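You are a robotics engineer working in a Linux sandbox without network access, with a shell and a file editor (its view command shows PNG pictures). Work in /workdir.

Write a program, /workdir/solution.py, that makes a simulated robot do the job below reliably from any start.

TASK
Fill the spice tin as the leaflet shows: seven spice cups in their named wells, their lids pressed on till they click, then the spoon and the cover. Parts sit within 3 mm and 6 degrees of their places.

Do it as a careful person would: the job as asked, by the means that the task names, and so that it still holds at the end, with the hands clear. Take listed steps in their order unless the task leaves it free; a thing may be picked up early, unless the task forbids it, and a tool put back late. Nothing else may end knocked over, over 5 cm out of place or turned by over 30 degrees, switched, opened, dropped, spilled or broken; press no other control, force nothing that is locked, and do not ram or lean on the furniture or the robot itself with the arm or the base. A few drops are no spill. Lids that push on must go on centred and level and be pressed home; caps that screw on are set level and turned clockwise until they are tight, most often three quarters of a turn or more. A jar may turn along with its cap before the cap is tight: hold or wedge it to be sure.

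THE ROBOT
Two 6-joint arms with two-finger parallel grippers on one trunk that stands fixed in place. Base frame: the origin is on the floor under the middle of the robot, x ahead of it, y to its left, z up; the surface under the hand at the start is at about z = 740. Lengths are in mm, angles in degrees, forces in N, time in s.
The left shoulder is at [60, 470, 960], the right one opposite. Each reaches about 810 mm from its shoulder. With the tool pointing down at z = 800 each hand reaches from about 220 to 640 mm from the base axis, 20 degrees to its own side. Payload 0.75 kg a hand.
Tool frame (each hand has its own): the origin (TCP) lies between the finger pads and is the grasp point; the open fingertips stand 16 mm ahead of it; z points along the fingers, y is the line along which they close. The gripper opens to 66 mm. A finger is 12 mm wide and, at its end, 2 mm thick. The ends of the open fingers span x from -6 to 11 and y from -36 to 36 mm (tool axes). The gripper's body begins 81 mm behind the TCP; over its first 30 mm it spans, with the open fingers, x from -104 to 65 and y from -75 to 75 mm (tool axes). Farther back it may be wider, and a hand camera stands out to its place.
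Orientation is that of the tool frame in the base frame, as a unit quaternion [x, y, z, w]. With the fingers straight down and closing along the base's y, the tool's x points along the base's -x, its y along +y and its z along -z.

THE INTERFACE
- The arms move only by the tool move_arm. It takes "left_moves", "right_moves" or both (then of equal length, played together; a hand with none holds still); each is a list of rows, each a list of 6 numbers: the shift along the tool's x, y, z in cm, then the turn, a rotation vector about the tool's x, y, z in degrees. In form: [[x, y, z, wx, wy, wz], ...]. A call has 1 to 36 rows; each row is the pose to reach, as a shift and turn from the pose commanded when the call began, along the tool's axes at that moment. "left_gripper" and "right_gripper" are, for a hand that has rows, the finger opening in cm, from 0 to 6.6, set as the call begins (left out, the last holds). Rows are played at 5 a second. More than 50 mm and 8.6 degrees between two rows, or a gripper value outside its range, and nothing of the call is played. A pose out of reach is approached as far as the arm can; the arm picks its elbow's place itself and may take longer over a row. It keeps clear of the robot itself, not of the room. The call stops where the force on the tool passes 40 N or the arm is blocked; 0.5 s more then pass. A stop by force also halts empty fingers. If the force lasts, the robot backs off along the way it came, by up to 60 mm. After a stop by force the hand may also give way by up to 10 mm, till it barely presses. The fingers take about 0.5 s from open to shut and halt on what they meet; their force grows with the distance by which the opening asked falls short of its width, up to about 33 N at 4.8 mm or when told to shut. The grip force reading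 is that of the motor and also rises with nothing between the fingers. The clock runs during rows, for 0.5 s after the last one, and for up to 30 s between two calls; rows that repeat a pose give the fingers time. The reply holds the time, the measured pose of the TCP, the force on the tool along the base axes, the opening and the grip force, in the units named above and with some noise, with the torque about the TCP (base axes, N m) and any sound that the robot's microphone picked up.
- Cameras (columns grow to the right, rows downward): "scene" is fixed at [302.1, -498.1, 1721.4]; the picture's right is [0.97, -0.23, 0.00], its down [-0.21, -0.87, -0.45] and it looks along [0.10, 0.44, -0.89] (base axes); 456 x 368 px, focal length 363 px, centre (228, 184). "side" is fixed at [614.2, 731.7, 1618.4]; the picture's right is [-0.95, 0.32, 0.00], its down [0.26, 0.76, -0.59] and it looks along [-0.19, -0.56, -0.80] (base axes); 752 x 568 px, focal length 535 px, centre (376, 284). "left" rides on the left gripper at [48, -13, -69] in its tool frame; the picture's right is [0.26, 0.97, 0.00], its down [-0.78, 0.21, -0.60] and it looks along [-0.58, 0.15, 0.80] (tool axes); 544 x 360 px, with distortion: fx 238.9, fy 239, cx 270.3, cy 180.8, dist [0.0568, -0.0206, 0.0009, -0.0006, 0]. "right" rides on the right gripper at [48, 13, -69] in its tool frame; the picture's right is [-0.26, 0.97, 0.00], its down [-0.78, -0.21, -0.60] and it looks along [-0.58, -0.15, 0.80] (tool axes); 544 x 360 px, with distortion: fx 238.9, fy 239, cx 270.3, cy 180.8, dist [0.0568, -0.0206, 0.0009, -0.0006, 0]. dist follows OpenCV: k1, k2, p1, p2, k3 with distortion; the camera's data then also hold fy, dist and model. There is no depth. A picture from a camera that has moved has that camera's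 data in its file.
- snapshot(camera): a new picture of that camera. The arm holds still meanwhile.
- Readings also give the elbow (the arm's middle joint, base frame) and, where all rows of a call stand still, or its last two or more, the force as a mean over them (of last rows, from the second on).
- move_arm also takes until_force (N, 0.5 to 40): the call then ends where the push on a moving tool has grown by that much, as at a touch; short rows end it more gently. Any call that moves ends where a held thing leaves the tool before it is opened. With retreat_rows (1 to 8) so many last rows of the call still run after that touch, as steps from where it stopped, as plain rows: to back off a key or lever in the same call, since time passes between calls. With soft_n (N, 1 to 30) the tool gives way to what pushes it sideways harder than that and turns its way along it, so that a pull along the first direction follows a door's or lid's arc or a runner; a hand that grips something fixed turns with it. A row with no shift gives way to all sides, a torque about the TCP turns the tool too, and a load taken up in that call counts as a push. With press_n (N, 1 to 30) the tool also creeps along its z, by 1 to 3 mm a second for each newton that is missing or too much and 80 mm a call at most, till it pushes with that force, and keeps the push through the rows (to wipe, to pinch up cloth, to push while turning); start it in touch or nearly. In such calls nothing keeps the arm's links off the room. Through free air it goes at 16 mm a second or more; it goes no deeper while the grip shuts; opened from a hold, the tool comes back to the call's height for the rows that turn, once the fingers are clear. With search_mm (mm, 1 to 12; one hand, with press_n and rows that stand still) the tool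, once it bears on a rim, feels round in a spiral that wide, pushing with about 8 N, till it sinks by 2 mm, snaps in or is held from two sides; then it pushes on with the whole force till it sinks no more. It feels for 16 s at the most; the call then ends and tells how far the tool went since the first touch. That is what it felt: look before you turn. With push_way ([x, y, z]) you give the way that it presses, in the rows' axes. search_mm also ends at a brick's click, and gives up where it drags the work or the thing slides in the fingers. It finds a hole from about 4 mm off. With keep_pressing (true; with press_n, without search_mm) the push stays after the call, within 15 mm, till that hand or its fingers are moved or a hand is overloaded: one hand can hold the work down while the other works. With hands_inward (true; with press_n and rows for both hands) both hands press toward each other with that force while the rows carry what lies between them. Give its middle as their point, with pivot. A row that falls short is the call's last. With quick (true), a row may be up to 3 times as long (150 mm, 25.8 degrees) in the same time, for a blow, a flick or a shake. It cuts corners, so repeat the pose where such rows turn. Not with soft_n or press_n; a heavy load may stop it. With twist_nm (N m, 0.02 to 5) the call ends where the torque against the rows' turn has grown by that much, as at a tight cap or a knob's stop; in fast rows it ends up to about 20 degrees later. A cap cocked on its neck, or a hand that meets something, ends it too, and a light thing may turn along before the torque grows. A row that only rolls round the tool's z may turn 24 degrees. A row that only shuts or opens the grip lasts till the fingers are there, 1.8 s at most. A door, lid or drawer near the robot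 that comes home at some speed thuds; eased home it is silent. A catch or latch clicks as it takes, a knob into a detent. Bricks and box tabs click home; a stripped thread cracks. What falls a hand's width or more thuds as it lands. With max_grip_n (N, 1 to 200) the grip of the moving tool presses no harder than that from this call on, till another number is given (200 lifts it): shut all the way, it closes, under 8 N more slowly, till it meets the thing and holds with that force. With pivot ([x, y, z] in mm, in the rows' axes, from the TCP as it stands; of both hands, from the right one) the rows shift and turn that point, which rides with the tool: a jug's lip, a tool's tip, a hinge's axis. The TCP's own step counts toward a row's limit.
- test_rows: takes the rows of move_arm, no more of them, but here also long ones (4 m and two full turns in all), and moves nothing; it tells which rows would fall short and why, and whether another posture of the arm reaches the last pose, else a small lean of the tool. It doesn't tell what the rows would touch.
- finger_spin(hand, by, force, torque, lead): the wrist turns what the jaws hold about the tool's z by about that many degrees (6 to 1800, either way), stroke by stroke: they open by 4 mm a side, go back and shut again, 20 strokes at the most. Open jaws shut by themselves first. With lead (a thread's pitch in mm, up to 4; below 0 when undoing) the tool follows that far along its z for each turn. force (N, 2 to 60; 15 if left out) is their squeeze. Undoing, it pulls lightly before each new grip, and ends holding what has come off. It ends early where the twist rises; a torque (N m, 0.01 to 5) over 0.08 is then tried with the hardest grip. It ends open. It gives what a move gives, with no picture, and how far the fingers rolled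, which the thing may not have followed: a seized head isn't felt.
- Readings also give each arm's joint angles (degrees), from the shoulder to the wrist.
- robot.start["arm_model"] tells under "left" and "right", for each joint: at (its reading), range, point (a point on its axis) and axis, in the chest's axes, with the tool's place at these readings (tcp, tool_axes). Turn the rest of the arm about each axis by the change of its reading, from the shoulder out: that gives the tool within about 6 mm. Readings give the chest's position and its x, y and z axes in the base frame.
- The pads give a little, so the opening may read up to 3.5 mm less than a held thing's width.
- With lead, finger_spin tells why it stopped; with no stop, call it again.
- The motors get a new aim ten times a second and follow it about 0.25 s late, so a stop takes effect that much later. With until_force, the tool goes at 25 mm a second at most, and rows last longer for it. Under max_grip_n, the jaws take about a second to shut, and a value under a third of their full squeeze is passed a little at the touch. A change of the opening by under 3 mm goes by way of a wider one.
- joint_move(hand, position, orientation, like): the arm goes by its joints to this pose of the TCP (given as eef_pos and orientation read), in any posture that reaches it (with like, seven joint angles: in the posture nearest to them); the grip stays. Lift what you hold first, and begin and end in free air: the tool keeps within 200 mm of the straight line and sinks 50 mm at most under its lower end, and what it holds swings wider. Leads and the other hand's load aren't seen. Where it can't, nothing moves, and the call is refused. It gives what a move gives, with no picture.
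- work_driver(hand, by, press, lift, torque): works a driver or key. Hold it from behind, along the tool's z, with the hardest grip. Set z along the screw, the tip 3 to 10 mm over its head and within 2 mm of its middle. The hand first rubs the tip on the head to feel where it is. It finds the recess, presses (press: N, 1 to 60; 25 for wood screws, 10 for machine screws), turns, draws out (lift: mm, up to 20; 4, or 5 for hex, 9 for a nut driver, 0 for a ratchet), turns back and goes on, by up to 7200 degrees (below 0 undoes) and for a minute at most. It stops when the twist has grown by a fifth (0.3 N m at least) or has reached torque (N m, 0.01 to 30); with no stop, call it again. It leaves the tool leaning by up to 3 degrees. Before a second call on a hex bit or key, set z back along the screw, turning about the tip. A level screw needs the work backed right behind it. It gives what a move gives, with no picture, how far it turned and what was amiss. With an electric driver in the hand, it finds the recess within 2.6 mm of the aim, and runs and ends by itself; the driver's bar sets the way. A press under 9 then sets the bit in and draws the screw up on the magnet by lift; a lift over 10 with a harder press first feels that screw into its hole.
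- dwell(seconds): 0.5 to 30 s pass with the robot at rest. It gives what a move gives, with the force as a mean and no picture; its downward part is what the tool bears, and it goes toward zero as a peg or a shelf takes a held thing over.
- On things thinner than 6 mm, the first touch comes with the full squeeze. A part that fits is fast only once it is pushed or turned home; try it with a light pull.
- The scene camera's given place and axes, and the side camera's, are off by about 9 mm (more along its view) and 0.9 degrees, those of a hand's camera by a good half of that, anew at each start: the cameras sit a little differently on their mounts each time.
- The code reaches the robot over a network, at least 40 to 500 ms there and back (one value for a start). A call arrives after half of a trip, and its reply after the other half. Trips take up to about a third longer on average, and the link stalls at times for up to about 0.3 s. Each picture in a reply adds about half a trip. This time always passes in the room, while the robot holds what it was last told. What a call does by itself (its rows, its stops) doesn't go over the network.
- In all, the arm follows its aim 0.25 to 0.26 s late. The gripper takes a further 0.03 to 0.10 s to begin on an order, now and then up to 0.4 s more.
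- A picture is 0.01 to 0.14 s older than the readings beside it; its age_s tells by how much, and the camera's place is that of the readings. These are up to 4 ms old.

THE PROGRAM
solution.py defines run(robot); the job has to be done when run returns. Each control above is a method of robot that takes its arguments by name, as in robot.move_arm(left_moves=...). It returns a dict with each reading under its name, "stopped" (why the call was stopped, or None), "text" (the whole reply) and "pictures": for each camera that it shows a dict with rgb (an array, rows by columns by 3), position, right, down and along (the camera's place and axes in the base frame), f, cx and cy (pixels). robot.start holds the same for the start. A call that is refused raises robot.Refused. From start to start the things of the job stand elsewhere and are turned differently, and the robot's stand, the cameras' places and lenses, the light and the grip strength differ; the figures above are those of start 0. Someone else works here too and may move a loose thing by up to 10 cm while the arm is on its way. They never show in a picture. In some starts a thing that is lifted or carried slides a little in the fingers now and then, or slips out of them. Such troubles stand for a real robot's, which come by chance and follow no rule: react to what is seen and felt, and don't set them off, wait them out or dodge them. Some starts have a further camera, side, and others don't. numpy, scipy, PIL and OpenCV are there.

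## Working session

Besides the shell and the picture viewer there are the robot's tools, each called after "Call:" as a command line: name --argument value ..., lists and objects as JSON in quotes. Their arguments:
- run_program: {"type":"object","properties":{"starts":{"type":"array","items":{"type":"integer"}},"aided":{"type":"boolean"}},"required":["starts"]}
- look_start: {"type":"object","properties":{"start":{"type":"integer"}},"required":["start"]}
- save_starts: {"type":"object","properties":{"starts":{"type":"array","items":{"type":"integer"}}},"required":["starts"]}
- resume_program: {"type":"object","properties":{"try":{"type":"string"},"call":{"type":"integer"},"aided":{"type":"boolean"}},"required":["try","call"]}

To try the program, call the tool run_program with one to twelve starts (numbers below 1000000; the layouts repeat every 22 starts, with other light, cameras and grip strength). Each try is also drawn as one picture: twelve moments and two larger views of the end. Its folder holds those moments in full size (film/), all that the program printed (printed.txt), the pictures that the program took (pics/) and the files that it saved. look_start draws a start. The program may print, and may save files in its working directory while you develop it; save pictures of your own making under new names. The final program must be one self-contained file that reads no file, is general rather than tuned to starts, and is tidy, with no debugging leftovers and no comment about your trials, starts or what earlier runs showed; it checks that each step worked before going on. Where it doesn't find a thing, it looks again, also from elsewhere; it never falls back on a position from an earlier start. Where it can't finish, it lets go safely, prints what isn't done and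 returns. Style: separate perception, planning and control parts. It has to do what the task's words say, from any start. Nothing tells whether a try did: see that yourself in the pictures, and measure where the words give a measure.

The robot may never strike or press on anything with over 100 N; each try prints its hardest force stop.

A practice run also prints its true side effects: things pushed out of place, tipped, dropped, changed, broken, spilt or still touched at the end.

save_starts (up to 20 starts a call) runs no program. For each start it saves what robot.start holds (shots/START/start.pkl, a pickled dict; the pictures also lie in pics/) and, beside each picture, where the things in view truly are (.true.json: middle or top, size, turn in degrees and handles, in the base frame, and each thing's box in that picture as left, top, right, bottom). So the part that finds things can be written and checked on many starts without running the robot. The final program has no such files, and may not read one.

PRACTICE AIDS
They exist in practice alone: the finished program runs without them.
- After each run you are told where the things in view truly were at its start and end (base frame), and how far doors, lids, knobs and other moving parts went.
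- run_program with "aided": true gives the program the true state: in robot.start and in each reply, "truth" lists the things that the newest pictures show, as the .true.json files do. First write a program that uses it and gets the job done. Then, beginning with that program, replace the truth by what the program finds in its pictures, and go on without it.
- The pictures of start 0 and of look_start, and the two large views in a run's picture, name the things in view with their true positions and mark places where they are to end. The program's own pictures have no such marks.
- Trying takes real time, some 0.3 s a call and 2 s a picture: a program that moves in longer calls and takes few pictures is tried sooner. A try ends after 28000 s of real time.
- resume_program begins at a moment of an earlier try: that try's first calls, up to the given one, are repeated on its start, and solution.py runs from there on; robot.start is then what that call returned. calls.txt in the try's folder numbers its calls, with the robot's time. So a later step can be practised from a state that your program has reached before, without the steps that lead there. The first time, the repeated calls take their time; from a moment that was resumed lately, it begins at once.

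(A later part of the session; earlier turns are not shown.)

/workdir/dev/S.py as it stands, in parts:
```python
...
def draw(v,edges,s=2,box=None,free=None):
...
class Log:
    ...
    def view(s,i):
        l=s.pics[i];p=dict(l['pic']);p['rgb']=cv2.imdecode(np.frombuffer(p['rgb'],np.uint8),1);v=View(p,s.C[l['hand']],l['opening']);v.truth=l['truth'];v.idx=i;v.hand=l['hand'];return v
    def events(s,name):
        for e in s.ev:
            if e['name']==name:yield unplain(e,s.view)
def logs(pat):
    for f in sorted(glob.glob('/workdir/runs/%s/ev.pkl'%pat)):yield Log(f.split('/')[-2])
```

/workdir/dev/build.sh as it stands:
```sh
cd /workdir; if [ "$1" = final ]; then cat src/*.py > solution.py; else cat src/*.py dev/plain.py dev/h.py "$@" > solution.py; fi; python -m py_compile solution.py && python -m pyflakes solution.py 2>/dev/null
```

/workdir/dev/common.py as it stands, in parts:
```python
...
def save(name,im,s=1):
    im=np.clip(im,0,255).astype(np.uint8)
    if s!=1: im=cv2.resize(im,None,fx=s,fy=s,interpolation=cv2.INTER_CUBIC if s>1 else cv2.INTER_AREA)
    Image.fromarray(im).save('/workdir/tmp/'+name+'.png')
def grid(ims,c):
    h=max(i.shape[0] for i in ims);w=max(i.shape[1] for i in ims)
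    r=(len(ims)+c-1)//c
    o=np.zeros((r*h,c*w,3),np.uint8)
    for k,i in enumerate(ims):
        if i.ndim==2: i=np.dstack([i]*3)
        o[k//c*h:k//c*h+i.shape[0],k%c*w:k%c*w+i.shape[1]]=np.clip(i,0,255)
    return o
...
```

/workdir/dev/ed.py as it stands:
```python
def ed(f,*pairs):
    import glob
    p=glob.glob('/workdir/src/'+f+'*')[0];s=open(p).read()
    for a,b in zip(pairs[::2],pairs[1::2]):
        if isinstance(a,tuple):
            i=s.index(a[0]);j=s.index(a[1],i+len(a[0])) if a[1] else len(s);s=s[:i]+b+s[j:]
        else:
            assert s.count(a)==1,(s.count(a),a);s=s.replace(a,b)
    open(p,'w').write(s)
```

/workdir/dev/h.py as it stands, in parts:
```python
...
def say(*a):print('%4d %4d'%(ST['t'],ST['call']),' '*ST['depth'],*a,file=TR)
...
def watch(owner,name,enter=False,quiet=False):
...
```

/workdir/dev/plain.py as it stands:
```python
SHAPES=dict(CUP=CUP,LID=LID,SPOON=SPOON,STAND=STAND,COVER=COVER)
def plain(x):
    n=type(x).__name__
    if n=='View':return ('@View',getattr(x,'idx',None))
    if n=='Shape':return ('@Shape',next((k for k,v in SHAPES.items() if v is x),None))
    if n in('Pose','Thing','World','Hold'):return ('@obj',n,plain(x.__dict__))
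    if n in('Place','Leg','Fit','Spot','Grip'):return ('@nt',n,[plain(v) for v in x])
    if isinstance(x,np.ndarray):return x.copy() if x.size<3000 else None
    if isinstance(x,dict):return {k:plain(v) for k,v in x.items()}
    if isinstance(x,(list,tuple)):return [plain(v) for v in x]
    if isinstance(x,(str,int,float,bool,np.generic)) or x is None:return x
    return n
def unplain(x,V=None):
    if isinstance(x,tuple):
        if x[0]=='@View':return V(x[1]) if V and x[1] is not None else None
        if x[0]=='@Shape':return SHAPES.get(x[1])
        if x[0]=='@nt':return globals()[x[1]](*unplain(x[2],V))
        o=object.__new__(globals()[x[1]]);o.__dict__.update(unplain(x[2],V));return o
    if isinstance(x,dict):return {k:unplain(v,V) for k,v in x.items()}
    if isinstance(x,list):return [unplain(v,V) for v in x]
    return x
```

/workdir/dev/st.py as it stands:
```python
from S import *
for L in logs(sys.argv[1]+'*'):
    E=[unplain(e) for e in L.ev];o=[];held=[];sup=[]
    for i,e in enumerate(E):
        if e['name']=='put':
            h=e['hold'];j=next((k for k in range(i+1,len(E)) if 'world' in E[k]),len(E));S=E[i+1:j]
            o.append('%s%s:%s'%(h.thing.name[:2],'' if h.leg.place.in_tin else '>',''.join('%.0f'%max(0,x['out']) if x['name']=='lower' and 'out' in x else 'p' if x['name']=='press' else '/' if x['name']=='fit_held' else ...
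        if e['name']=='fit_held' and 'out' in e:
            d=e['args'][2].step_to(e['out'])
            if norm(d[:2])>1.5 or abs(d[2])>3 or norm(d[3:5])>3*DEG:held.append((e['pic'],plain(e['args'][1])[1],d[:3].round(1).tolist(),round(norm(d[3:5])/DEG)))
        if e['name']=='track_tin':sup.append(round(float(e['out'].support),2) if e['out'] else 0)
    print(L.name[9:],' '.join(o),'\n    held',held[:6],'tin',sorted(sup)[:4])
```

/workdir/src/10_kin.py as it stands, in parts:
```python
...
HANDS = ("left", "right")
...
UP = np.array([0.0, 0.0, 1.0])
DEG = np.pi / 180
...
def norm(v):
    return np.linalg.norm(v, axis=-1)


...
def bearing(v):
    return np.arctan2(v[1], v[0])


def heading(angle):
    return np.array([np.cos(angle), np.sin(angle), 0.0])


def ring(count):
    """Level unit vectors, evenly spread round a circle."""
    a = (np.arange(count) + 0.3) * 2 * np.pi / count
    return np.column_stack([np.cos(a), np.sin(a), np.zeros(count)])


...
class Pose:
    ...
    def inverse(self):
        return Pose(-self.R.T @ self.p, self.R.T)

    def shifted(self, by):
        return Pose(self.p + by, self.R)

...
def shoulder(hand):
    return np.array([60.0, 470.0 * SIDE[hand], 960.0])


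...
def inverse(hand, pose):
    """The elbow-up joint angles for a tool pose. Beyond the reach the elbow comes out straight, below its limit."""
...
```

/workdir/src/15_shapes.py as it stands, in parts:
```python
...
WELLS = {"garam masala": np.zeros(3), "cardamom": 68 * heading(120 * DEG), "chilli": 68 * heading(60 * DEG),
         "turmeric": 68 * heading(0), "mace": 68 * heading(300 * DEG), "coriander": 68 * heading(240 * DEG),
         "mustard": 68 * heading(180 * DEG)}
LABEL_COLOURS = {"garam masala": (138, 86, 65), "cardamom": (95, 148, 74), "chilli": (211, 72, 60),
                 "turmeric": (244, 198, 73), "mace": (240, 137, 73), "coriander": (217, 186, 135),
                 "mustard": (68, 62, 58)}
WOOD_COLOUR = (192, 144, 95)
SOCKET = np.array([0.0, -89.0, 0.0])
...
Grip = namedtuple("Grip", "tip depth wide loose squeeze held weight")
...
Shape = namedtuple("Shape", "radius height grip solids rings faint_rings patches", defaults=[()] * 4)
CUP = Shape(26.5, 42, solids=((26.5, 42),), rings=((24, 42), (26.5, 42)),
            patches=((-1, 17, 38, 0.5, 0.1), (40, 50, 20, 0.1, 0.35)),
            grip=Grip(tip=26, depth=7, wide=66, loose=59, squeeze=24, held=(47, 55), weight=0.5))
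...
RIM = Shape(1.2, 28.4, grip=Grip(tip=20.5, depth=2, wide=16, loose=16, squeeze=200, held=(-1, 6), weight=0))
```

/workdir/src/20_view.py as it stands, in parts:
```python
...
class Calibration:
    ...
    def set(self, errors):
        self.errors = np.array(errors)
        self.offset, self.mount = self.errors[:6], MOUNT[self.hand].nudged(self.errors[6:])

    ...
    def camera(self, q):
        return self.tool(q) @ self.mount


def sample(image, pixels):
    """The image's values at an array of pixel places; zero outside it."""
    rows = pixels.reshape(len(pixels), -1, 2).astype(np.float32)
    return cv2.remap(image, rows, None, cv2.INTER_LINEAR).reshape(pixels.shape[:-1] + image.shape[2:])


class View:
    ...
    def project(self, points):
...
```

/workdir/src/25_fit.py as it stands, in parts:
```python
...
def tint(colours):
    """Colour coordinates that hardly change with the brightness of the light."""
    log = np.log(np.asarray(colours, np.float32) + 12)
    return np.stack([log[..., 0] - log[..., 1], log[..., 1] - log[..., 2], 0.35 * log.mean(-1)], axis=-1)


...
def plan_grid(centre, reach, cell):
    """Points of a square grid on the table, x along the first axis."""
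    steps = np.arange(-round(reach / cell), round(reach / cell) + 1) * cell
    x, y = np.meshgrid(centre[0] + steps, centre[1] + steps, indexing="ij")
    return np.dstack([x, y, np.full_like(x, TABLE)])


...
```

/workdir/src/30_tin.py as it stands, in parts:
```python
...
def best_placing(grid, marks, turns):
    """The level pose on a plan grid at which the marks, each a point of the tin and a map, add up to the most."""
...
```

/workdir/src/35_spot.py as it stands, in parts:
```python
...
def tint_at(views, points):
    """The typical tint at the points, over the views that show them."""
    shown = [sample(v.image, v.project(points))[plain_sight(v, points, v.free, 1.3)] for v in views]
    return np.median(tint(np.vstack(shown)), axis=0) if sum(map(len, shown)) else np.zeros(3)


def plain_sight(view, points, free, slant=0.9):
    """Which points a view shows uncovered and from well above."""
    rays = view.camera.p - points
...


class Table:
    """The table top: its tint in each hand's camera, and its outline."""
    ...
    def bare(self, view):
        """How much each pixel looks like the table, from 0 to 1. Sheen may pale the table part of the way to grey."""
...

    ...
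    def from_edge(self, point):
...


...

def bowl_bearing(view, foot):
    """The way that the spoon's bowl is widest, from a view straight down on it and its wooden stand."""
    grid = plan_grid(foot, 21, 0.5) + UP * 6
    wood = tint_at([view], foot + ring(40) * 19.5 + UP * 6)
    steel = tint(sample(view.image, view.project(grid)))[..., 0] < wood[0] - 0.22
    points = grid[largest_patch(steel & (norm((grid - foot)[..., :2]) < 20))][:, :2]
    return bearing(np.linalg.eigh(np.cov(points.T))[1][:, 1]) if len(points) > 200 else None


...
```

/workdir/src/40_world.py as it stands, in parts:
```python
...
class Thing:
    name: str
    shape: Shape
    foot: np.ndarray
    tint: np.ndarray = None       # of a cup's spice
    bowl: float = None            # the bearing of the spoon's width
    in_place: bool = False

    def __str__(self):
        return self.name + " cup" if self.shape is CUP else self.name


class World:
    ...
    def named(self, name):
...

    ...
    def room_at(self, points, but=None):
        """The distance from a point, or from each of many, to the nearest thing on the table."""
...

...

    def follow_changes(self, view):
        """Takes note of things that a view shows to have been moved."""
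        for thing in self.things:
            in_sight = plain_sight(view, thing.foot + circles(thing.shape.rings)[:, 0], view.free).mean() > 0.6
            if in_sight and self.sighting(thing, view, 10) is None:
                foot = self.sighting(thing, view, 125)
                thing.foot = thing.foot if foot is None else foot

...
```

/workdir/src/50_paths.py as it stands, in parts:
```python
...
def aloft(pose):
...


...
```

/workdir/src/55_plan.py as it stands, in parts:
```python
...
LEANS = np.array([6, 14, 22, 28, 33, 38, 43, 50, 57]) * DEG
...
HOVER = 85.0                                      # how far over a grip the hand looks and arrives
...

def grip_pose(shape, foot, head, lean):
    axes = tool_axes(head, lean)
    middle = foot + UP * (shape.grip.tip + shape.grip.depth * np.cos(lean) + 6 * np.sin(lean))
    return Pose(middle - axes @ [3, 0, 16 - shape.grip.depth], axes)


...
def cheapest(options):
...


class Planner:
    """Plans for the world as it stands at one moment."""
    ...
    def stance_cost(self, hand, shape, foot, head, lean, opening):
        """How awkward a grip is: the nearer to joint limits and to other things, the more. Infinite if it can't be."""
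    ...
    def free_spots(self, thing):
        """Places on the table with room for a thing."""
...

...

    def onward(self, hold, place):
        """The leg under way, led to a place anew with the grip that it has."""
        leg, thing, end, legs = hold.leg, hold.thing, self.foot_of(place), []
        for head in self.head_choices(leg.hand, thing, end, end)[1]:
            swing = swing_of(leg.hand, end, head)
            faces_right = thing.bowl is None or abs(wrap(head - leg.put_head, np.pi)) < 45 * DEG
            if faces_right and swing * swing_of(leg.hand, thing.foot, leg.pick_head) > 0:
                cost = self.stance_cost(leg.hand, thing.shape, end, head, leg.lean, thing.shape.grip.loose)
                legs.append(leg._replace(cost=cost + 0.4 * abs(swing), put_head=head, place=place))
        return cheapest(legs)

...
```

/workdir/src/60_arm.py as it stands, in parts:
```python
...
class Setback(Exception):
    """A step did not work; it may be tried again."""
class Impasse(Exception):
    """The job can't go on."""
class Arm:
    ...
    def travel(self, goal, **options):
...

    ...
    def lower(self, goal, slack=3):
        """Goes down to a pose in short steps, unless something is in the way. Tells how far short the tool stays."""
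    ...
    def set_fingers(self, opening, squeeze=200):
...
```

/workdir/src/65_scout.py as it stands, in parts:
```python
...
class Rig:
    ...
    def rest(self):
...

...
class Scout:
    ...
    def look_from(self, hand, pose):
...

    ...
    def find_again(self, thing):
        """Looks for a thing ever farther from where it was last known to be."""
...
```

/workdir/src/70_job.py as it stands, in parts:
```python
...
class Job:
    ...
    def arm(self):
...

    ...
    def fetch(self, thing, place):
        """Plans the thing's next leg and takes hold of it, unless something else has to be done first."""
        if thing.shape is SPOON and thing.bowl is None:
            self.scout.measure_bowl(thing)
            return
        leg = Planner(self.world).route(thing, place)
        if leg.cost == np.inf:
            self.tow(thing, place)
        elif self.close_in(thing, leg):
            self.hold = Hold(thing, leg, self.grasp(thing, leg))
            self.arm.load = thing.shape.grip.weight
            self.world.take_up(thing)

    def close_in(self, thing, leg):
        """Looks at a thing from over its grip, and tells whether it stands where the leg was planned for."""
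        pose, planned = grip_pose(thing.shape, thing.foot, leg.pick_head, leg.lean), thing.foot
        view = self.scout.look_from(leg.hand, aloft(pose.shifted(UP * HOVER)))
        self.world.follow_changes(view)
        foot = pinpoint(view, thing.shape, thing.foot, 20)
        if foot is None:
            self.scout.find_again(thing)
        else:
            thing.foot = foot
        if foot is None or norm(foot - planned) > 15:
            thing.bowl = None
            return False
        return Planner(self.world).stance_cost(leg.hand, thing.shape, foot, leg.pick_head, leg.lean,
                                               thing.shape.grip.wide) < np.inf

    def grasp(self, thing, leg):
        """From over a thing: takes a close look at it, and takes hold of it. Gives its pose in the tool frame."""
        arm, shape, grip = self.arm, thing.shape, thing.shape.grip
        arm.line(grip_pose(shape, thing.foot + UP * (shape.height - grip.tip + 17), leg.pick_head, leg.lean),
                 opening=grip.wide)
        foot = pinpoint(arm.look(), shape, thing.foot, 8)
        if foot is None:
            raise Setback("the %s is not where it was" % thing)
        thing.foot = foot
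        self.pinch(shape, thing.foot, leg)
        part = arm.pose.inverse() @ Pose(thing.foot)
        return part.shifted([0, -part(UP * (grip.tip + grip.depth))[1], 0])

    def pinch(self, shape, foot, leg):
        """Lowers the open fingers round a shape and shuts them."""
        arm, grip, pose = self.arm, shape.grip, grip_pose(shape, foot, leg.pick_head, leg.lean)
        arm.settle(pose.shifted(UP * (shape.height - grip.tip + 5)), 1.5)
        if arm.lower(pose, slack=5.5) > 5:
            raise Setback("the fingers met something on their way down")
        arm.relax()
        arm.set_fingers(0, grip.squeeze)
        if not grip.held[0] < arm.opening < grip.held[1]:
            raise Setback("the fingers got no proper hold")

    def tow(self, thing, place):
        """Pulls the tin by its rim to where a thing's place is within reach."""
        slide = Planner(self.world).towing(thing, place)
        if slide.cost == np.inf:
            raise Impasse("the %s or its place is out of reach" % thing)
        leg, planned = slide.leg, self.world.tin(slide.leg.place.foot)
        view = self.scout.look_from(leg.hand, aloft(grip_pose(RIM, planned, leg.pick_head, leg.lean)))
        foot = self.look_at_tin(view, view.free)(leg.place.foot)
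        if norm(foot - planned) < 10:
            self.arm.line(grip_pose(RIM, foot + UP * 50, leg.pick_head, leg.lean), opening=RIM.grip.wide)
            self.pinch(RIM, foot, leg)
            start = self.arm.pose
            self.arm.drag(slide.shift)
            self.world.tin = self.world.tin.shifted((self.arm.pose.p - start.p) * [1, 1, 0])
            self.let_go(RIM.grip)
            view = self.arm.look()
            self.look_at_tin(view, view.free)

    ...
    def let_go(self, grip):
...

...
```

```bash
cd /workdir
python dev/st.py 021; grep -n "BRING cardamom" -A45 runs/021_start19/trace.txt | cut -c1-150; grep -n -B3 -A2 -i "left the tool" runs/021_start19/calls.txt | cut -c1-300; sed -n 85,100p runs/021_start19/calls.txt | cut -c1-200
```

```text
13 ga:1 ca:1 ch:2 tu:4p2 ma:2 co:2 mu:3p2 li:1p li:5pppppp/1pp li:2p li:1pp li:2p li:5pppppp/1pp li:2p sp:0 co:2 
    held [] tin [0.54, 0.57, 0.66, 0.67]
14 ga:2 ca:1 ch>:0 ch:13p12/2 tu:2 ma:1 co:2 mu:2 li:9p li:2p li:1p li:0p li:1p li:2p li:1p sp:0 co:15p8/3 
    held [(50, 'CUP', [-0.1, -1.6, 3.0], 1), (66, 'LID', [-0.3, -1.6, 0.0], 0)] tin [0.63, 0.64, 0.66, 0.68]
16 ga:2 ca:2 ch:1 tu:2 ma:1 co:2 mu:0 li:1pp li:2pp li:5pppppp/4pppppp li>:2 li:2pp li:2pp li:1pp li:1pp li:2p sp:22p22/1 co: co>:4p3 co:2 
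    held [(54, 'CUP', [-0.1, -1.6, -2.6], 1)] tin [0.6, 0.63, 0.65, 0.65]
19 ga:3 ca: 
    held [] tin [0.71, 0.89]
20 ga:2 ca:2 ch: ch:13p10/1 tu:2 ma:2 co:2 mu:2 li:2p li:1p li:1p li:3p li:0p li:2p li:3p sp:1 co:3 
    held [(46, 'CUP', [-0.4, -1.5, 0.7], 2), (101, 'COVER', [-0.8, -1.4, -1.9], 0)] tin [0.62, 0.64, 0.65, 0.65]
77: 169   81  BRING cardamom[417.7 341.8 740. ]
78- 169   81   CLOSE_IN cardamom[417.7 341.8 740. ] leg(left c5 l33 h-92>-79 tin)
79- 173   83    look v32 left [418.6 347.9 866.9] w 66.1 cardamom cup [417.0, 340.0, 761.0] tilt 0
80- 173   83    fit_part v32 ? [417.7 341.8 740. ] 40 -> fit([417.7 341.2 740.8] t0.0 s0.99/1.00)
81- 173   83   = True
82- 173   83   GRASP cardamom[417.7 341.2 740. ] leg(left c5 l33 h-92>-79 tin)
83- 175   85    look v33 left [419.3 348.6 815.5] w 66.1 cardamom cup [417.0, 340.0, 761.0] tilt 0
84- 175   85    fit_part v33 ? [417.7 341.2 740. ] 40 -> fit([417.7 341.3 740.9] t0.0 s0.89/1.00)
85- 176   86    settle [417.9 348.7 802.1] 1.50 -> None [419.2 348.6 802.4] F [ 2.  -0.1  2.4] w 66.1
86- 180   88    lower [417.9 348.7 781.1] -> 1.01 [419.9 348.6 782.1] F [-1.4  1.4  3.1] w 66.1
87- 182   90    set_fingers 0 24 -> None [421.2 348.8 781.9] F [ 0.8  0.3 -0.2] w 52.0
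88- 182   90   = [-16.4   0.3  39.3]
89- 182   90   PUT 
90- 185   91    ** None stopped in row 11 (left hand): the held thing left the tool; the commanded pose is now the measured one
91- 185   91    !! put Setback('the move stopped: stopped in row 11 (left hand): the held thing left the tool; the commanded pose is now the measured 
92- 185   91   RECOVER 
93- 188   93    set_fingers 10.00 -> None [455.9 309.9 845. ] F [-1.4  0.7 -0.2] w 10.1
94- 190   95    FIND_AGAIN cardamom[454.5 310.2 740. ]
95- 192   97     look v34 left [391.3 307.7 931.4] w 65.9 cardamom cup [346.0, 317.0, 767.0] tilt 90
96- 195   99     look v35 left [492.3 306.9 930.3] w 65.9 turmeric cup [516.0, 415.0, 761.0] tilt 0
97- 199  101     look v36 left [392.1 380.7 929.6] w 65.9 cardamom cup [346.0, 317.0, 767.0] tilt 90
98- 210  104     look v37 right [389.6  54.7 970.4] w 66.1 garam masala cup [471.0, -9.0, 765.0] tilt 0
99- 212  106     look v38 right [291.6  53.2 969.4] w 66.1 cup lid [325.0, 168.0, 751.0] tilt 0
100- 215  108     look v39 right [391.6 -20.5 970. ] w 66.1 garam masala cup [471.0, -9.0, 765.0] tilt 0
101- 225  111     look v40 left [487.6 307.3 994.7] w 65.9 turmeric cup [516.0, 415.0, 761.0] tilt 0
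102- 227  113     look v41 left [ 491.2  156.3 1000. ] w 65.9 mace cup [504.0, 182.0, 761.0] tilt 0
103- 230  115     look v42 left [ 340.3  -68.5 1000.9] w 65.9 spice spoon [338.0, -170.0, 774.0] tilt 0
104- 233  117     look v43 left [ 241.6  -66.8 1000.8] w 65.9 cup lid [262.0, -70.0, 751.0] tilt 0
105- 238  119     look v44 left [ 242.5  382.3 1001.7] w 65.9 chilli cup [291.0, 300.0, 761.0] tilt 0
106- 241  121     look v45 left [ 290.7  533.2 1001.2] w 65.9 mustard cup [321.0, 462.0, 761.0] tilt 0
107- 244  123     look v46 left [491.3 534.  997.7] w 65.9 turmeric cup [516.0, 415.0, 761.0] tilt 0
108- 247  125     look v47 left [491.5 531.6 999.9] w 65.9 turmeric cup [516.0, 415.0, 761.0] tilt 0
109- 260  128     look v48 right [ 241.9 -170.8  999.4] w 66.1 spice spoon [338.0, -170.0, 774.0] tilt 0
110- 263  130     look v49 right [ 290.5 -172.9  999.5] w 66.1 spice spoon [338.0, -170.0, 774.0] tilt 0
111- 266  132     look v50 right [ 489.  -172.6  999.8] w 66.1 tin cover [480.0, -322.0, 787.0] tilt 0
112- 268  134     look v51 right [ 490.3 -246.  1000.8] w 66.1 tin cover [480.0, -322.0, 787.0] tilt 0
113- 270  136     look v52 right [ 490.8 -320.9  999.6] w 66.1 tin cover [480.0, -322.0, 787.0] tilt 0
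114- 272  138     look v53 right [ 488.9 -397.5  999.9] w 66.1 tin cover [480.0, -322.0, 787.0] tilt 0
115- 278  140     look v54 right [ 441.5 -246.9  999.6] w 66.1 tin cover [480.0, -322.0, 787.0] tilt 0
116- 282  142     look v55 right [ 239.6  -21.3 1000.4] w 66.1 cup lid [262.0, -70.0, 751.0] tilt 0
117- 282  142     !! find_again Impasse('the cardamom cup is not to be found')
118- 282  142    !! recover Impasse('the cardamom cup is not to be found')
119- 282  142   !! bring Impasse('the cardamom cup is not to be found')
120- 282  142  RECOVER 
121- 292  144   set_fingers 66 -> None [239.4 -20.  995.8] F [ 8.8 14.3  2.1] w 66.1
85 175.9 s snapshot
86 176.9 s move_arm
87 178.5 s move_arm
88 180.1 s move_arm
89 181.2 s move_arm
90 182.7 s move_arm
91 185.6 s move_arm
92 186.6 s move_arm
93 188.1 s move_arm
94 189.5 s move_arm
95 190.4 s joint_move
96 192.5 s move_arm
97 192.7 s snapshot
98 195.0 s move_arm
99 195.1 s snapshot
100 199.9 s move_arm
```

```bash
cd /workdir/dev; python - <<'E'
from S import *
L=Log('021_start19')
ims=[]
for i in (33,34,36,44):
    v=L.view(i);t=[t for t in v.truth if 'cardamom' in t['name']]
    print(i,t)
    ims.append(draw(v,[],s=4,box=(np.array(t[0]['centre']),70)))
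save(grid(ims,2))
E
```

```text
33 [{'name': 'cardamom cup', 'centre': [417.0, 340.0, 761.0], 'size': [53.0, 53.0, 42.0], 'yaw': 169.0, 'tilt': 0, 'foot_top_z': [740.0, 782.0]}]
34 [{'name': 'cardamom cup', 'centre': [346.0, 317.0, 767.0], 'size': [53.0, 53.0, 42.0], 'yaw': 101.0, 'tilt': 90, 'foot_top_z': [729.0, 804.0]}]
36 [{'name': 'cardamom cup', 'centre': [346.0, 317.0, 767.0], 'size': [53.0, 53.0, 42.0], 'yaw': 101.0, 'tilt': 90, 'foot_top_z': [729.0, 804.0]}]
44 [{'name': 'cardamom cup', 'centre': [346.0, 317.0, 767.0], 'size': [53.0, 53.0, 42.0], 'yaw': 101.0, 'tilt': 90, 'foot_top_z': [729.0, 804.0]}]Traceback (most recent call last):
  File "<stdin>", line 8, in <module>
TypeError: save() missing 1 required positional argument: 'im'
```

View /workdir/tmp/a.png

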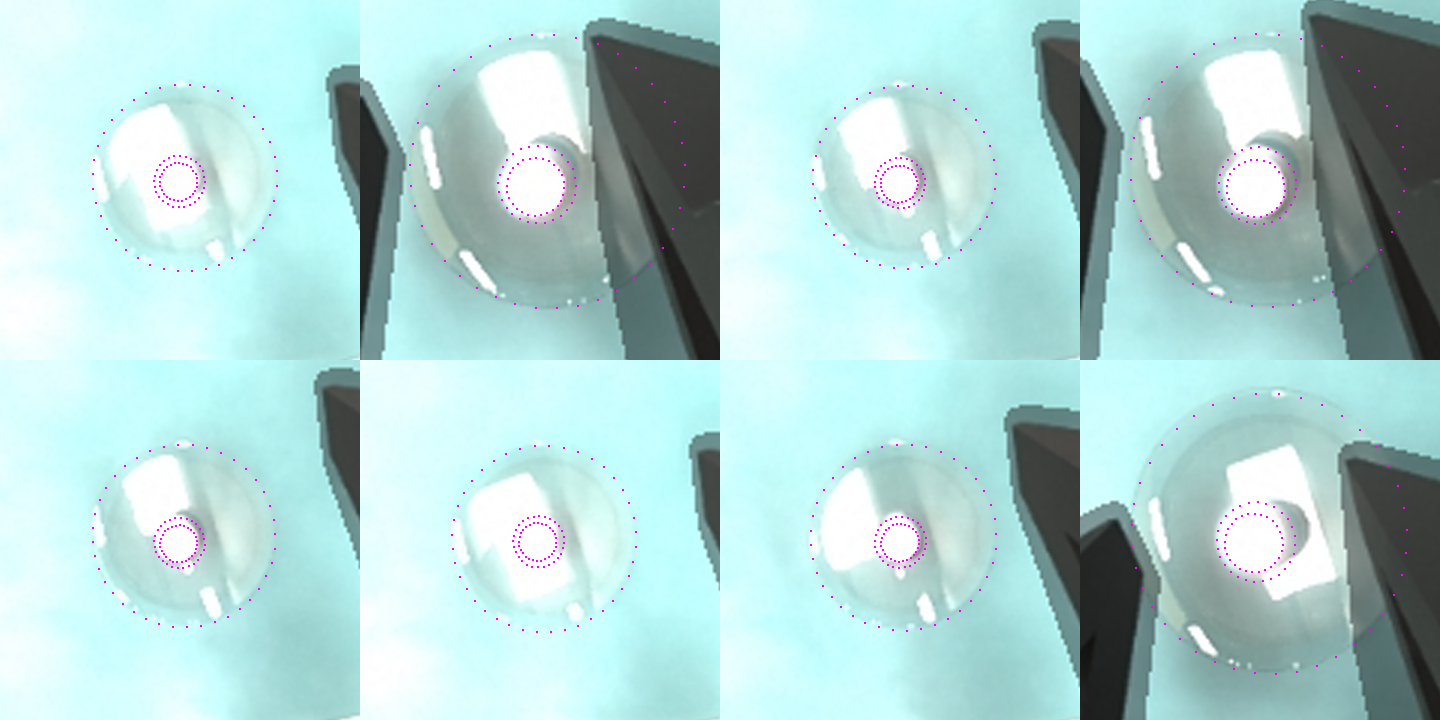

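```bash
cd /workdir/dev; grep -n "def save\|def grid" -A3 common.py; python - <<'E'
from S import *
L=Log('021_start19')
ims=[]
for i in (33,34,36,44):
    v=L.view(i);t=[t for t in v.truth if 'cardamom' in t['name']]
    ims.append(draw(v,[],s=3,box=(np.array(t[0]['centre']),60)))
L=Log('020_start12')
for i in range(34,56):
    v=L.view(i);t=[t for t in v.truth if 'cardamom' in t['name']]
    if t and plain_sight(v,np.array([t[0]['centre']]),v.free)[0] and len(ims)<8:ims.append(draw(v,[],s=3,box=(np.array(t[0]['centre']),60)))
save('a',grid(ims,4))
E
ls -la ../tmp/a*
```

```text
10:def save(name,im,s=1):
11-    im=np.clip(im,0,255).astype(np.uint8)
12-    if s!=1: im=cv2.resize(im,None,fx=s,fy=s,interpolation=cv2.INTER_CUBIC if s>1 else cv2.INTER_AREA)
13-    Image.fromarray(im).save('/workdir/tmp/'+name+'.png')
14:def grid(ims,c):
15-    h=max(i.shape[0] for i in ims);w=max(i.shape[1] for i in ims)
16-    r=(len(ims)+c-1)//c
17-    o=np.zeros((r*h,c*w,3),np.uint8)
-rw-r--r-- 1 agent agent 790642 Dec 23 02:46 ../tmp/a.png
```

View /workdir/tmp/a.png

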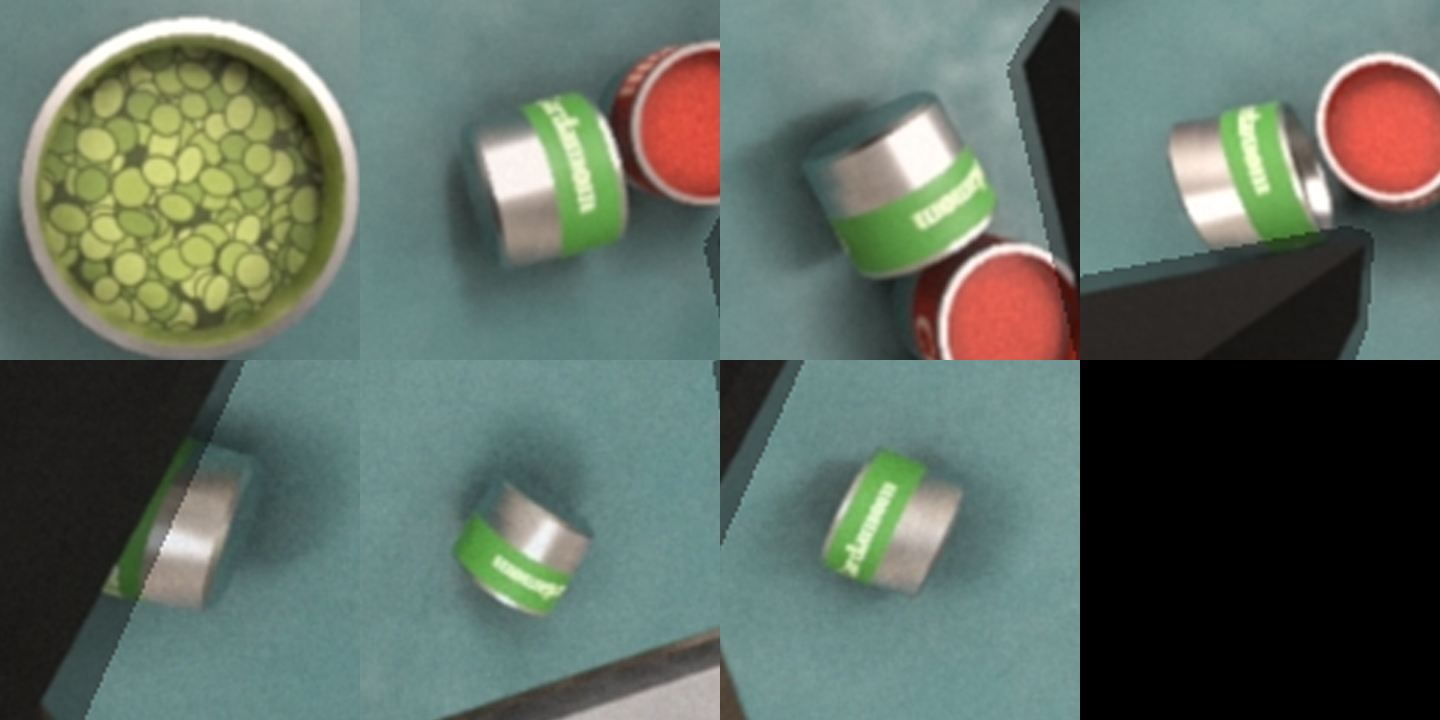

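```bash
cd /workdir; cp -r src tmp/src_before_righting
cd dev; python - <<'E'
from S import *
rows=[]
for name in ('021_start13','021_start16','020_start1','017_start9','020_start3'):
    L=Log(name);e=next(L.events('bring'));w=e['world'];V=[L.view(i) for i in range(e['pic'])]
    row=[]
    for n in WELLS:
        c=w.named(n);prof=[]
        for v in V:
            d=v.camera.p-c.foot;s=norm(d[:2])/d[2]
            if .55<s<1.2:
                P=np.array([[c.foot+26.5*heading(bearing(d)+a*DEG)+UP*z for a in range(-40,41,5)] for z in range(0,44)])
                if sample(v.free,v.project(P)).min()>.99:prof.append(sample(v.image,v.project(P)))
        if not prof:row.append(np.zeros((176,180,3)));continue
        p=np.concatenate(prof,1);t=np.median(tint(p[25:38]).reshape(-1,3),0)
        print(name,n[:5],t,t-tint(LABEL_COLOURS[n]))
        row.append(cv2.resize(p[::-1],(180,176),interpolation=0))
    rows+=row
save('a',grid(rows,7))
E
```

```text
021_start13 garam [0.38 0.24 1.53] [-0.05  0.   -0.09]
021_start13 carda [-0.33  0.41  1.6 ] [ 0.08 -0.21 -0.06]
021_start13 chill [0.62 0.13 1.68] [-0.35 -0.03  0.03]
021_start13 turme [0.2  1.14 1.69] [ 0.    0.23 -0.1 ]
021_start13 mace [0.54 0.68 1.65] [ 0.01  0.12 -0.1 ]
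021_start13 coria [0.09 0.24 1.69] [-0.06 -0.06 -0.15]
021_start13 musta [0.   0.07 1.44] [-0.07  0.02 -0.07]
021_start16 carda [-0.31  0.48  1.56] [ 0.09 -0.14 -0.1 ]
021_start16 chill [0.78 0.15 1.56] [-0.19 -0.01 -0.08]
021_start16 turme [0.26 1.32 1.63] [ 0.07  0.42 -0.16]
021_start16 mace [0.67 1.01 1.66] [ 0.14  0.45 -0.08]
020_start1 garam [0.26 0.21 1.55] [-0.16 -0.03 -0.07]
020_start1 chill [0.56 0.11 1.67] [-0.42 -0.05  0.02]
020_start1 coria [0.11 0.31 1.72] [-0.04  0.01 -0.11]
020_start1 musta [0.02 0.09 1.55] [-0.06  0.03  0.04]
017_start9 garam [0.34 0.28 1.61] [-0.09  0.04 -0.02]
017_start9 chill [0.58 0.14 1.68] [-0.39 -0.02  0.03]
017_start9 coria [0.08 0.3  1.63] [-0.06 -0.   -0.2 ]
017_start9 musta [-0.01  0.07  1.39] [-0.09  0.02 -0.12]
020_start3 garam [0.45 0.34 1.58] [ 0.02  0.1  -0.04]
020_start3 carda [-0.36  0.52  1.5 ] [ 0.05 -0.1  -0.16]
020_start3 chill [0.55 0.15 1.67] [-0.43 -0.    0.02]
020_start3 coria [0.17 0.32 1.81] [ 0.03  0.03 -0.03]
020_start3 musta [0.07 0.07 1.38] [-0.01  0.01 -0.13]
```

View /workdir/tmp/a.png

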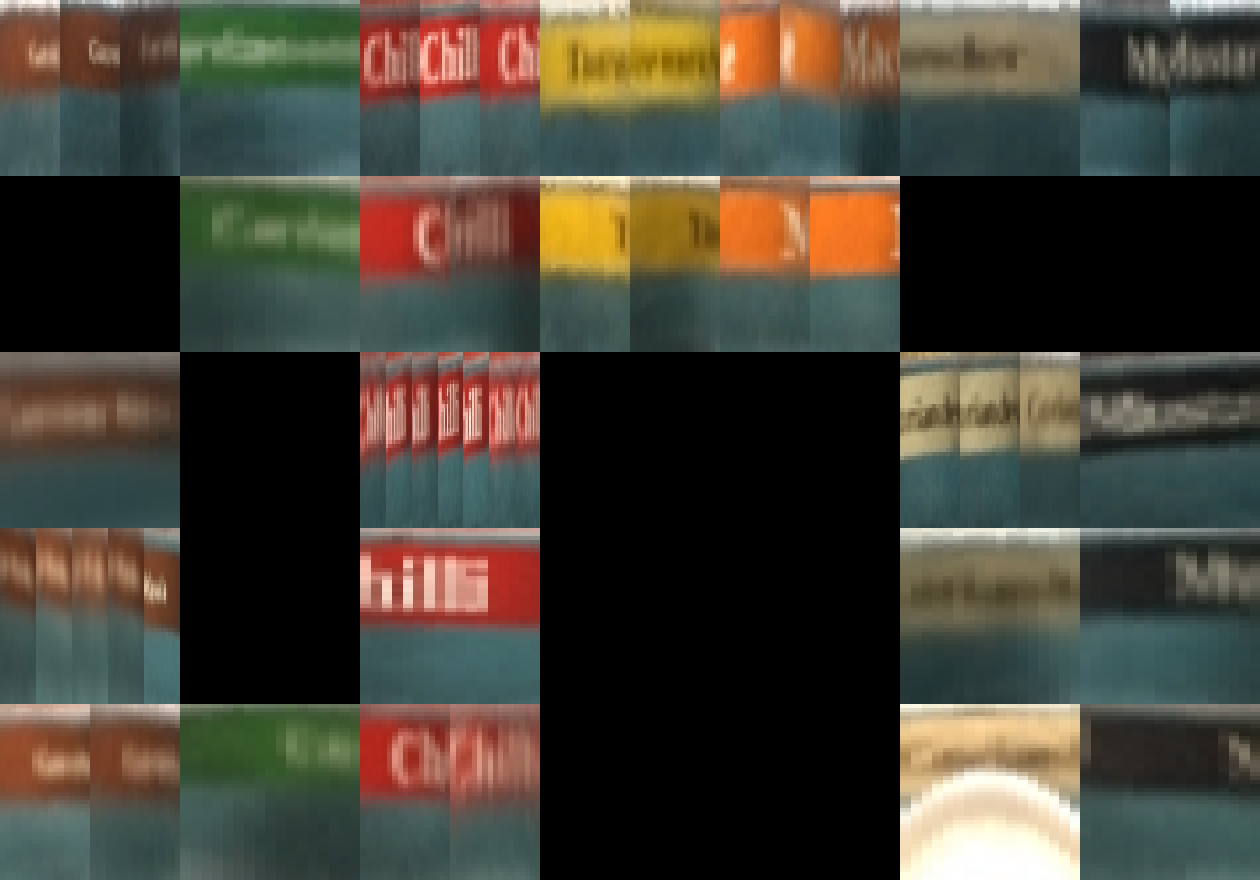

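```bash
cd /workdir/dev; python - <<'E'
from ed import ed
ed('55','6 * np.sin(lean))','6 * abs(np.sin(lean)))')
ed('15','''LID = Shape(''','''FALLEN_CUP = Shape(34, 53, grip=Grip(tip=18, depth=7, wide=66, loose=66, squeeze=24, held=(47, 55), weight=0.5))
LID = Shape(''')
E
cat > t24.py <<'E'
from S import *
from collections import Counter
def cases(n=6):
    rng=np.random.default_rng(0)
    for L in itertools.chain(logs('019*'),logs('021*')):
        for e in list(L.events('bring'))[:4]:
            w=e['world'];w.table=T0(L,e);cup=w.named(e['args'][1].name)
            o=cup.foot
            for _ in range(n):
                a=rng.uniform(0,2*np.pi);p=o.copy();hit=False
                for s in range(int(rng.uniform(20,150))):
                    if w.room_at(p+heading(a),cup)<28:p=p-heading(a)*min(s,rng.uniform(0,15));hit=True;break
                    p=p+heading(a)
                if w.table.from_edge(p)<0:continue
                cup.foot=p;yield w,cup,a+rng.choice([-1,1])*np.pi/2+rng.normal()*.3,hit
def T0(L,e,c={}):
    if L.name not in c:
        V=[L.view(i) for i in range(28)];w=e['world'];c[L.name]=Table({h:tint_at([v for v in V if v.hand==h],w.tin.p+ring(60)*145) for h in HANDS},V,w.tin.p)
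    return c[L.name]
if __name__=='__main__':
    C=Counter()
    for w,cup,m,hit in cases():
        P=Planner(w);ok=lambda k,l,dz=0,op=66:any(P.stance_cost(h,FALLEN_CUP,cup.foot+UP*dz,m+k*np.pi/2,l*DEG,op)<np.inf for h in HANDS)
        d=any(ok(2,l) or ok(0,-l) for l in (22,28,33,38,43,50))
        r=any(ok(k,s*l) for k in (0,2) for s in (1,-1) for l in LEANS/DEG)
        x=any(ok(k,s*l,18,56) for k in (1,3) for s in (1,-1) for l in LEANS/DEG)
        C[hit,'direct' if d else 'reloc' if r else 'axial' if x else 'none']+=1
    print(sorted(C.items()))
E
python t24.py
```

```text
[((False, 'axial'), 17), ((False, 'direct'), 142), ((False, 'none'), 6), ((False, 'reloc'), 29), ((True, 'axial'), 25), ((True, 'direct'), 45), ((True, 'reloc'), 12)]
```

```bash
cd /workdir; sed -i 's/\.bowl\b/.facing/g' src/*.py; cd dev; python - <<'E'
from ed import ed
ed('35','''def bowl_bearing(''','''def spot_fallen_cup(views, colour, table, grid, vacant):
    """Seeks a cup on its side, by the label round its upper half and the plain steel below, where a grid is vacant.

    Gives the level pose under its middle, with x toward its mouth; or None.
    """
    steel, images, marks = tint(STEEL_COLOUR), [], []
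    for view in views:
        way, covered = tint(colour) - steel, 1 - table.bare(view)
        label = np.clip(3 * (tint(view.image) - steel) @ way / (way @ way) - 1, 0, 1)
        images.append(np.dstack([label * covered, (1 - label) * covered]))

    def plan(height):
        points = grid + UP * height
        seen = np.array([plain_sight(view, points, view.free) & vacant for view in views])[..., None]
        shown = np.array([sample(image, view.project(points)) for image, view in zip(images, views)])
        return np.moveaxis(np.sum(shown * seen, 0) / np.maximum(seen.sum(0), 1), -1, 0)

    for _, y, z in CUP.radius * np.array([[0, np.sin(a), 1 + np.cos(a)] for a in np.arange(-60, 61, 20) * DEG]):
        label, plain = plan(z)
        marks += [([x, y, 0], label - 0.5 * plain) for x in (1, 4, 14, 17)] + [([-5, y, 0], plain - label)]
        marks += [([x, y, 0], 0.5 * plain) for x in (-11, -18)] + [([-26, y, 0], -0.5 * (plain + label))]
    label, plain = plan(CUP.radius)
    marks += [([x, y, 0], -0.5 * (label + plain)) for x in range(-16, 17, 8) for y in (-33, 33)]
    match, pose = best_placing(grid, marks, np.arange(0, 360, 5) * DEG)
    return pose if match > 15 else None


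def bowl_bearing(''')
ed('15','''WOOD_COLOUR = (192, 144, 95)''','''WOOD_COLOUR, STEEL_COLOUR = (192, 144, 95), (185, 175, 170)''')
ed('40','''    bowl: float = None            # the bearing of the spoon's width
''','''    facing: float = None          # the bearing of the spoon's width, or of the mouth of a cup that has fallen over
''','''    def follow_changes(''','''    def find_fallen(self, cup, views, reach):
        """Tells whether the views show a cup on its side within `reach` of its last place, and takes note of it."""
        grid = plan_grid(cup.foot, reach + 40, 2.0)
        pose = spot_fallen_cup(views, LABEL_COLOURS[cup.name], self.table, grid, self.room_at(grid, but=cup) > -3)
        if pose:
            cup.foot, cup.facing = pose.p, bearing(pose.R[:, 0])
        return pose is not None

    def follow_changes(''')
ed('55','''

def grip_pose(''','''
# The turning of a fallen cup: the tool's poses to take it and to let it go.
Turn = namedtuple("Turn", "cost hand start end")


def grip_pose(''','''    def onward(''','''    def righting(self, cup):
        """The best way to tip a fallen cup back until it settles on its foot, or else to lay it handy for that."""
        spots = sorted(self.free_spots(cup), key=lambda p: norm(p - cup.foot) - 4 * min(self.world.room_at(p, cup), 80))
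        turns = []
        for hand, quarter, lean in itertools.product(HANDS, range(4), np.r_[LEANS, -LEANS]):
            head, rise = cup.facing + quarter * 90 * DEG, UP * 18 * (quarter % 2)      # its ends are taken at the rim
            picking = self.stance_cost(hand, FALLEN_CUP, cup.foot + rise, head, lean, 66)
            if picking == np.inf:
                continue
            start, tips = grip_pose(FALLEN_CUP, cup.foot + rise, head, lean), {0, (70, 0, -70, 0)[quarter] * DEG}
            for foot, tip, swing in itertools.product(spots[:60:8], tips, np.arange(-165, 180, 30) * DEG):
                end = foot + rise, bearing(shoulder(hand) - foot) + swing + quarter * 90 * DEG, lean + tip
                cost = picking + self.stance_cost(hand, FALLEN_CUP, *end, 66) + (0 if tip else 50 + 10 * abs(swing))
                turns.append(Turn(cost + norm(foot - cup.foot) / 50, hand, start, grip_pose(FALLEN_CUP, *end)))
        return cheapest(turns)

    def onward(''')
ed('65','''                    thing.foot = foot
                    return
''','''                    thing.foot, thing.facing = foot, None
                    return
            if thing.shape is CUP and views and world.find_fallen(thing, views, min(reach + 50, 400)):
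                return
''')
ed('70','''            return
        leg = Planner''','''            return
        if thing.shape is CUP and thing.facing is not None:
            self.stand_up(thing)
            return
        leg = Planner''',
'''        self.pinch(shape, thing.foot, leg)
''','''        self.pinch(shape, grip_pose(shape, foot, leg.pick_head, leg.lean))
''',
'''    def pinch(self, shape, foot, leg):''','''    def pinch(self, shape, pose):''',
'''        arm, grip, pose = self.arm, shape.grip, grip_pose(shape, foot, leg.pick_head, leg.lean)
''','''        arm, grip = self.arm, shape.grip
''',
'''            self.pinch(RIM, foot, leg)''','''            self.pinch(RIM, grip_pose(RIM, foot, leg.pick_head, leg.lean))''',
'''    def tow(self''','''    def stand_up(self, cup):
        """Turns a cup that has fallen over, and looks how it has come to rest."""
        turn, planned = Planner(self.world).righting(cup), cup.foot
        if turn.cost == np.inf:
            raise Impasse("the %s has fallen over where it can't be taken" % cup)
        view = self.scout.look_from(turn.hand, aloft(turn.start.shifted(UP * HOVER)))
        if self.world.find_fallen(cup, [view], 30) and norm(cup.foot - planned) < 12:
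            self.pinch(FALLEN_CUP, turn.start.shifted(cup.foot - planned))
            self.arm.travel(turn.end.shifted(UP * 15))
            self.arm.lower(turn.end)
            self.let_go(FALLEN_CUP.grip)
        self.scout.find_again(cup)

    def tow(self''')
E
cd ..; cat > dev/f2.py <<'E'
# tips every cup over on its first carry, then skips on if it cannot be recovered; ends after the cups
TIPPED=set();RNG=np.random.default_rng()
watch(globals(),'spot_fallen_cup');watch(Job,'stand_up',True)
_r=Planner.righting
def righting(s,c):
    t=_r(s,c)
    if t.cost<np.inf:say('turn c%.0f'%t.cost,t.hand,'mouth %.0f'%(c.facing/DEG),t.end.p,inverse(t.hand,t.start)/DEG,inverse(t.hand,t.end)/DEG)
    return t
Planner.righting=righting
_put=Job.put
def put(j):
    h=j.hold;t=h.thing;a=j.arm
    if t.name not in TIPPED:
        TIPPED.add(t.name);P=Planner(j.world);S=sorted(P.free_spots(t),key=lambda p:norm(p-t.foot))[:12]
        O=[(p,hd*DEG,h.leg.lean-72*DEG) for p in S for hd in range(0,360,20)];O=[o for o in O if P.stance_cost(a.hand,FALLEN_CUP,*o,66)<9]
        if O:
            o=O[RNG.integers(len(O))];e=grip_pose(FALLEN_CUP,*o).shifted(UP*8);say('## TIP',o[0],'mouth',o[1]/DEG)
            a.travel(e.shifted(UP*15));a.lower(e);j.let_go(FALLEN_CUP.grip);a.set_fingers(0,20);a.in_step=False;raise Setback('tipped')
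    return _put(j)
Job.put=put
_bring=Job.bring
def bring(j,t,p):
    if t.shape is not CUP:j.world.undone=lambda:[];raise Impasse('test over')
    try:_bring(j,t,p)
    except Impasse as x:print(x);j.world.filled=type('L',(list,),dict(append=lambda s,n,bad=t.name:n==bad or list.append(s,n)))(j.world.filled)
Job.bring=bring
E
sh dev/build.sh final; python dev/lint.py; cd dev; python - <<'E'
from t24 import *
for name,I in (('021_start19',[34,35,36]),('021_start19',[34]),('021_start19',[36]),('021_start19',[44]),('020_start12',range(34,48))):
    L=Log(name);e=next(L.events('find_again'));w=e['world'];w.table=T0(L,e);c=w.named('cardamom');t=time.time()
    print(w.find_fallen(c,[L.view(i) for i in I],170 if len(I)<4 else 400),c.foot,c.facing and c.facing/DEG,time.time()-t)
    if len(I)>1:t=time.time();r=Planner(w).righting(c);print(r.cost,r.hand,time.time()-t)
E
```

```text
unused []
undefined ['setback', 'trouble']
1864 lines
True [346.54 318.22 740.  ] -170.0 0.2311558723449707
6.8143286940872105 left 1.2850987911224365
True [346.54 316.22 740.  ] -165.0 0.13779878616333008
True [346.54 320.22 740.  ] -170.0 0.13247919082641602
True [346.54 320.22 740.  ] -165.0 0.13537883758544922
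True [523.7  597.86 740.  ] 40.0 2.8523900508880615
3.2617799195084953 left 1.9368743896484375
```

```bash
cd /workdir; sed -i 's/loose=66, squeeze=24, held=(47, 55)/loose=66, squeeze=24, held=(36, 55)/' src/15*; sh dev/build.sh dev/f2.py
```

```text
(no output)
```

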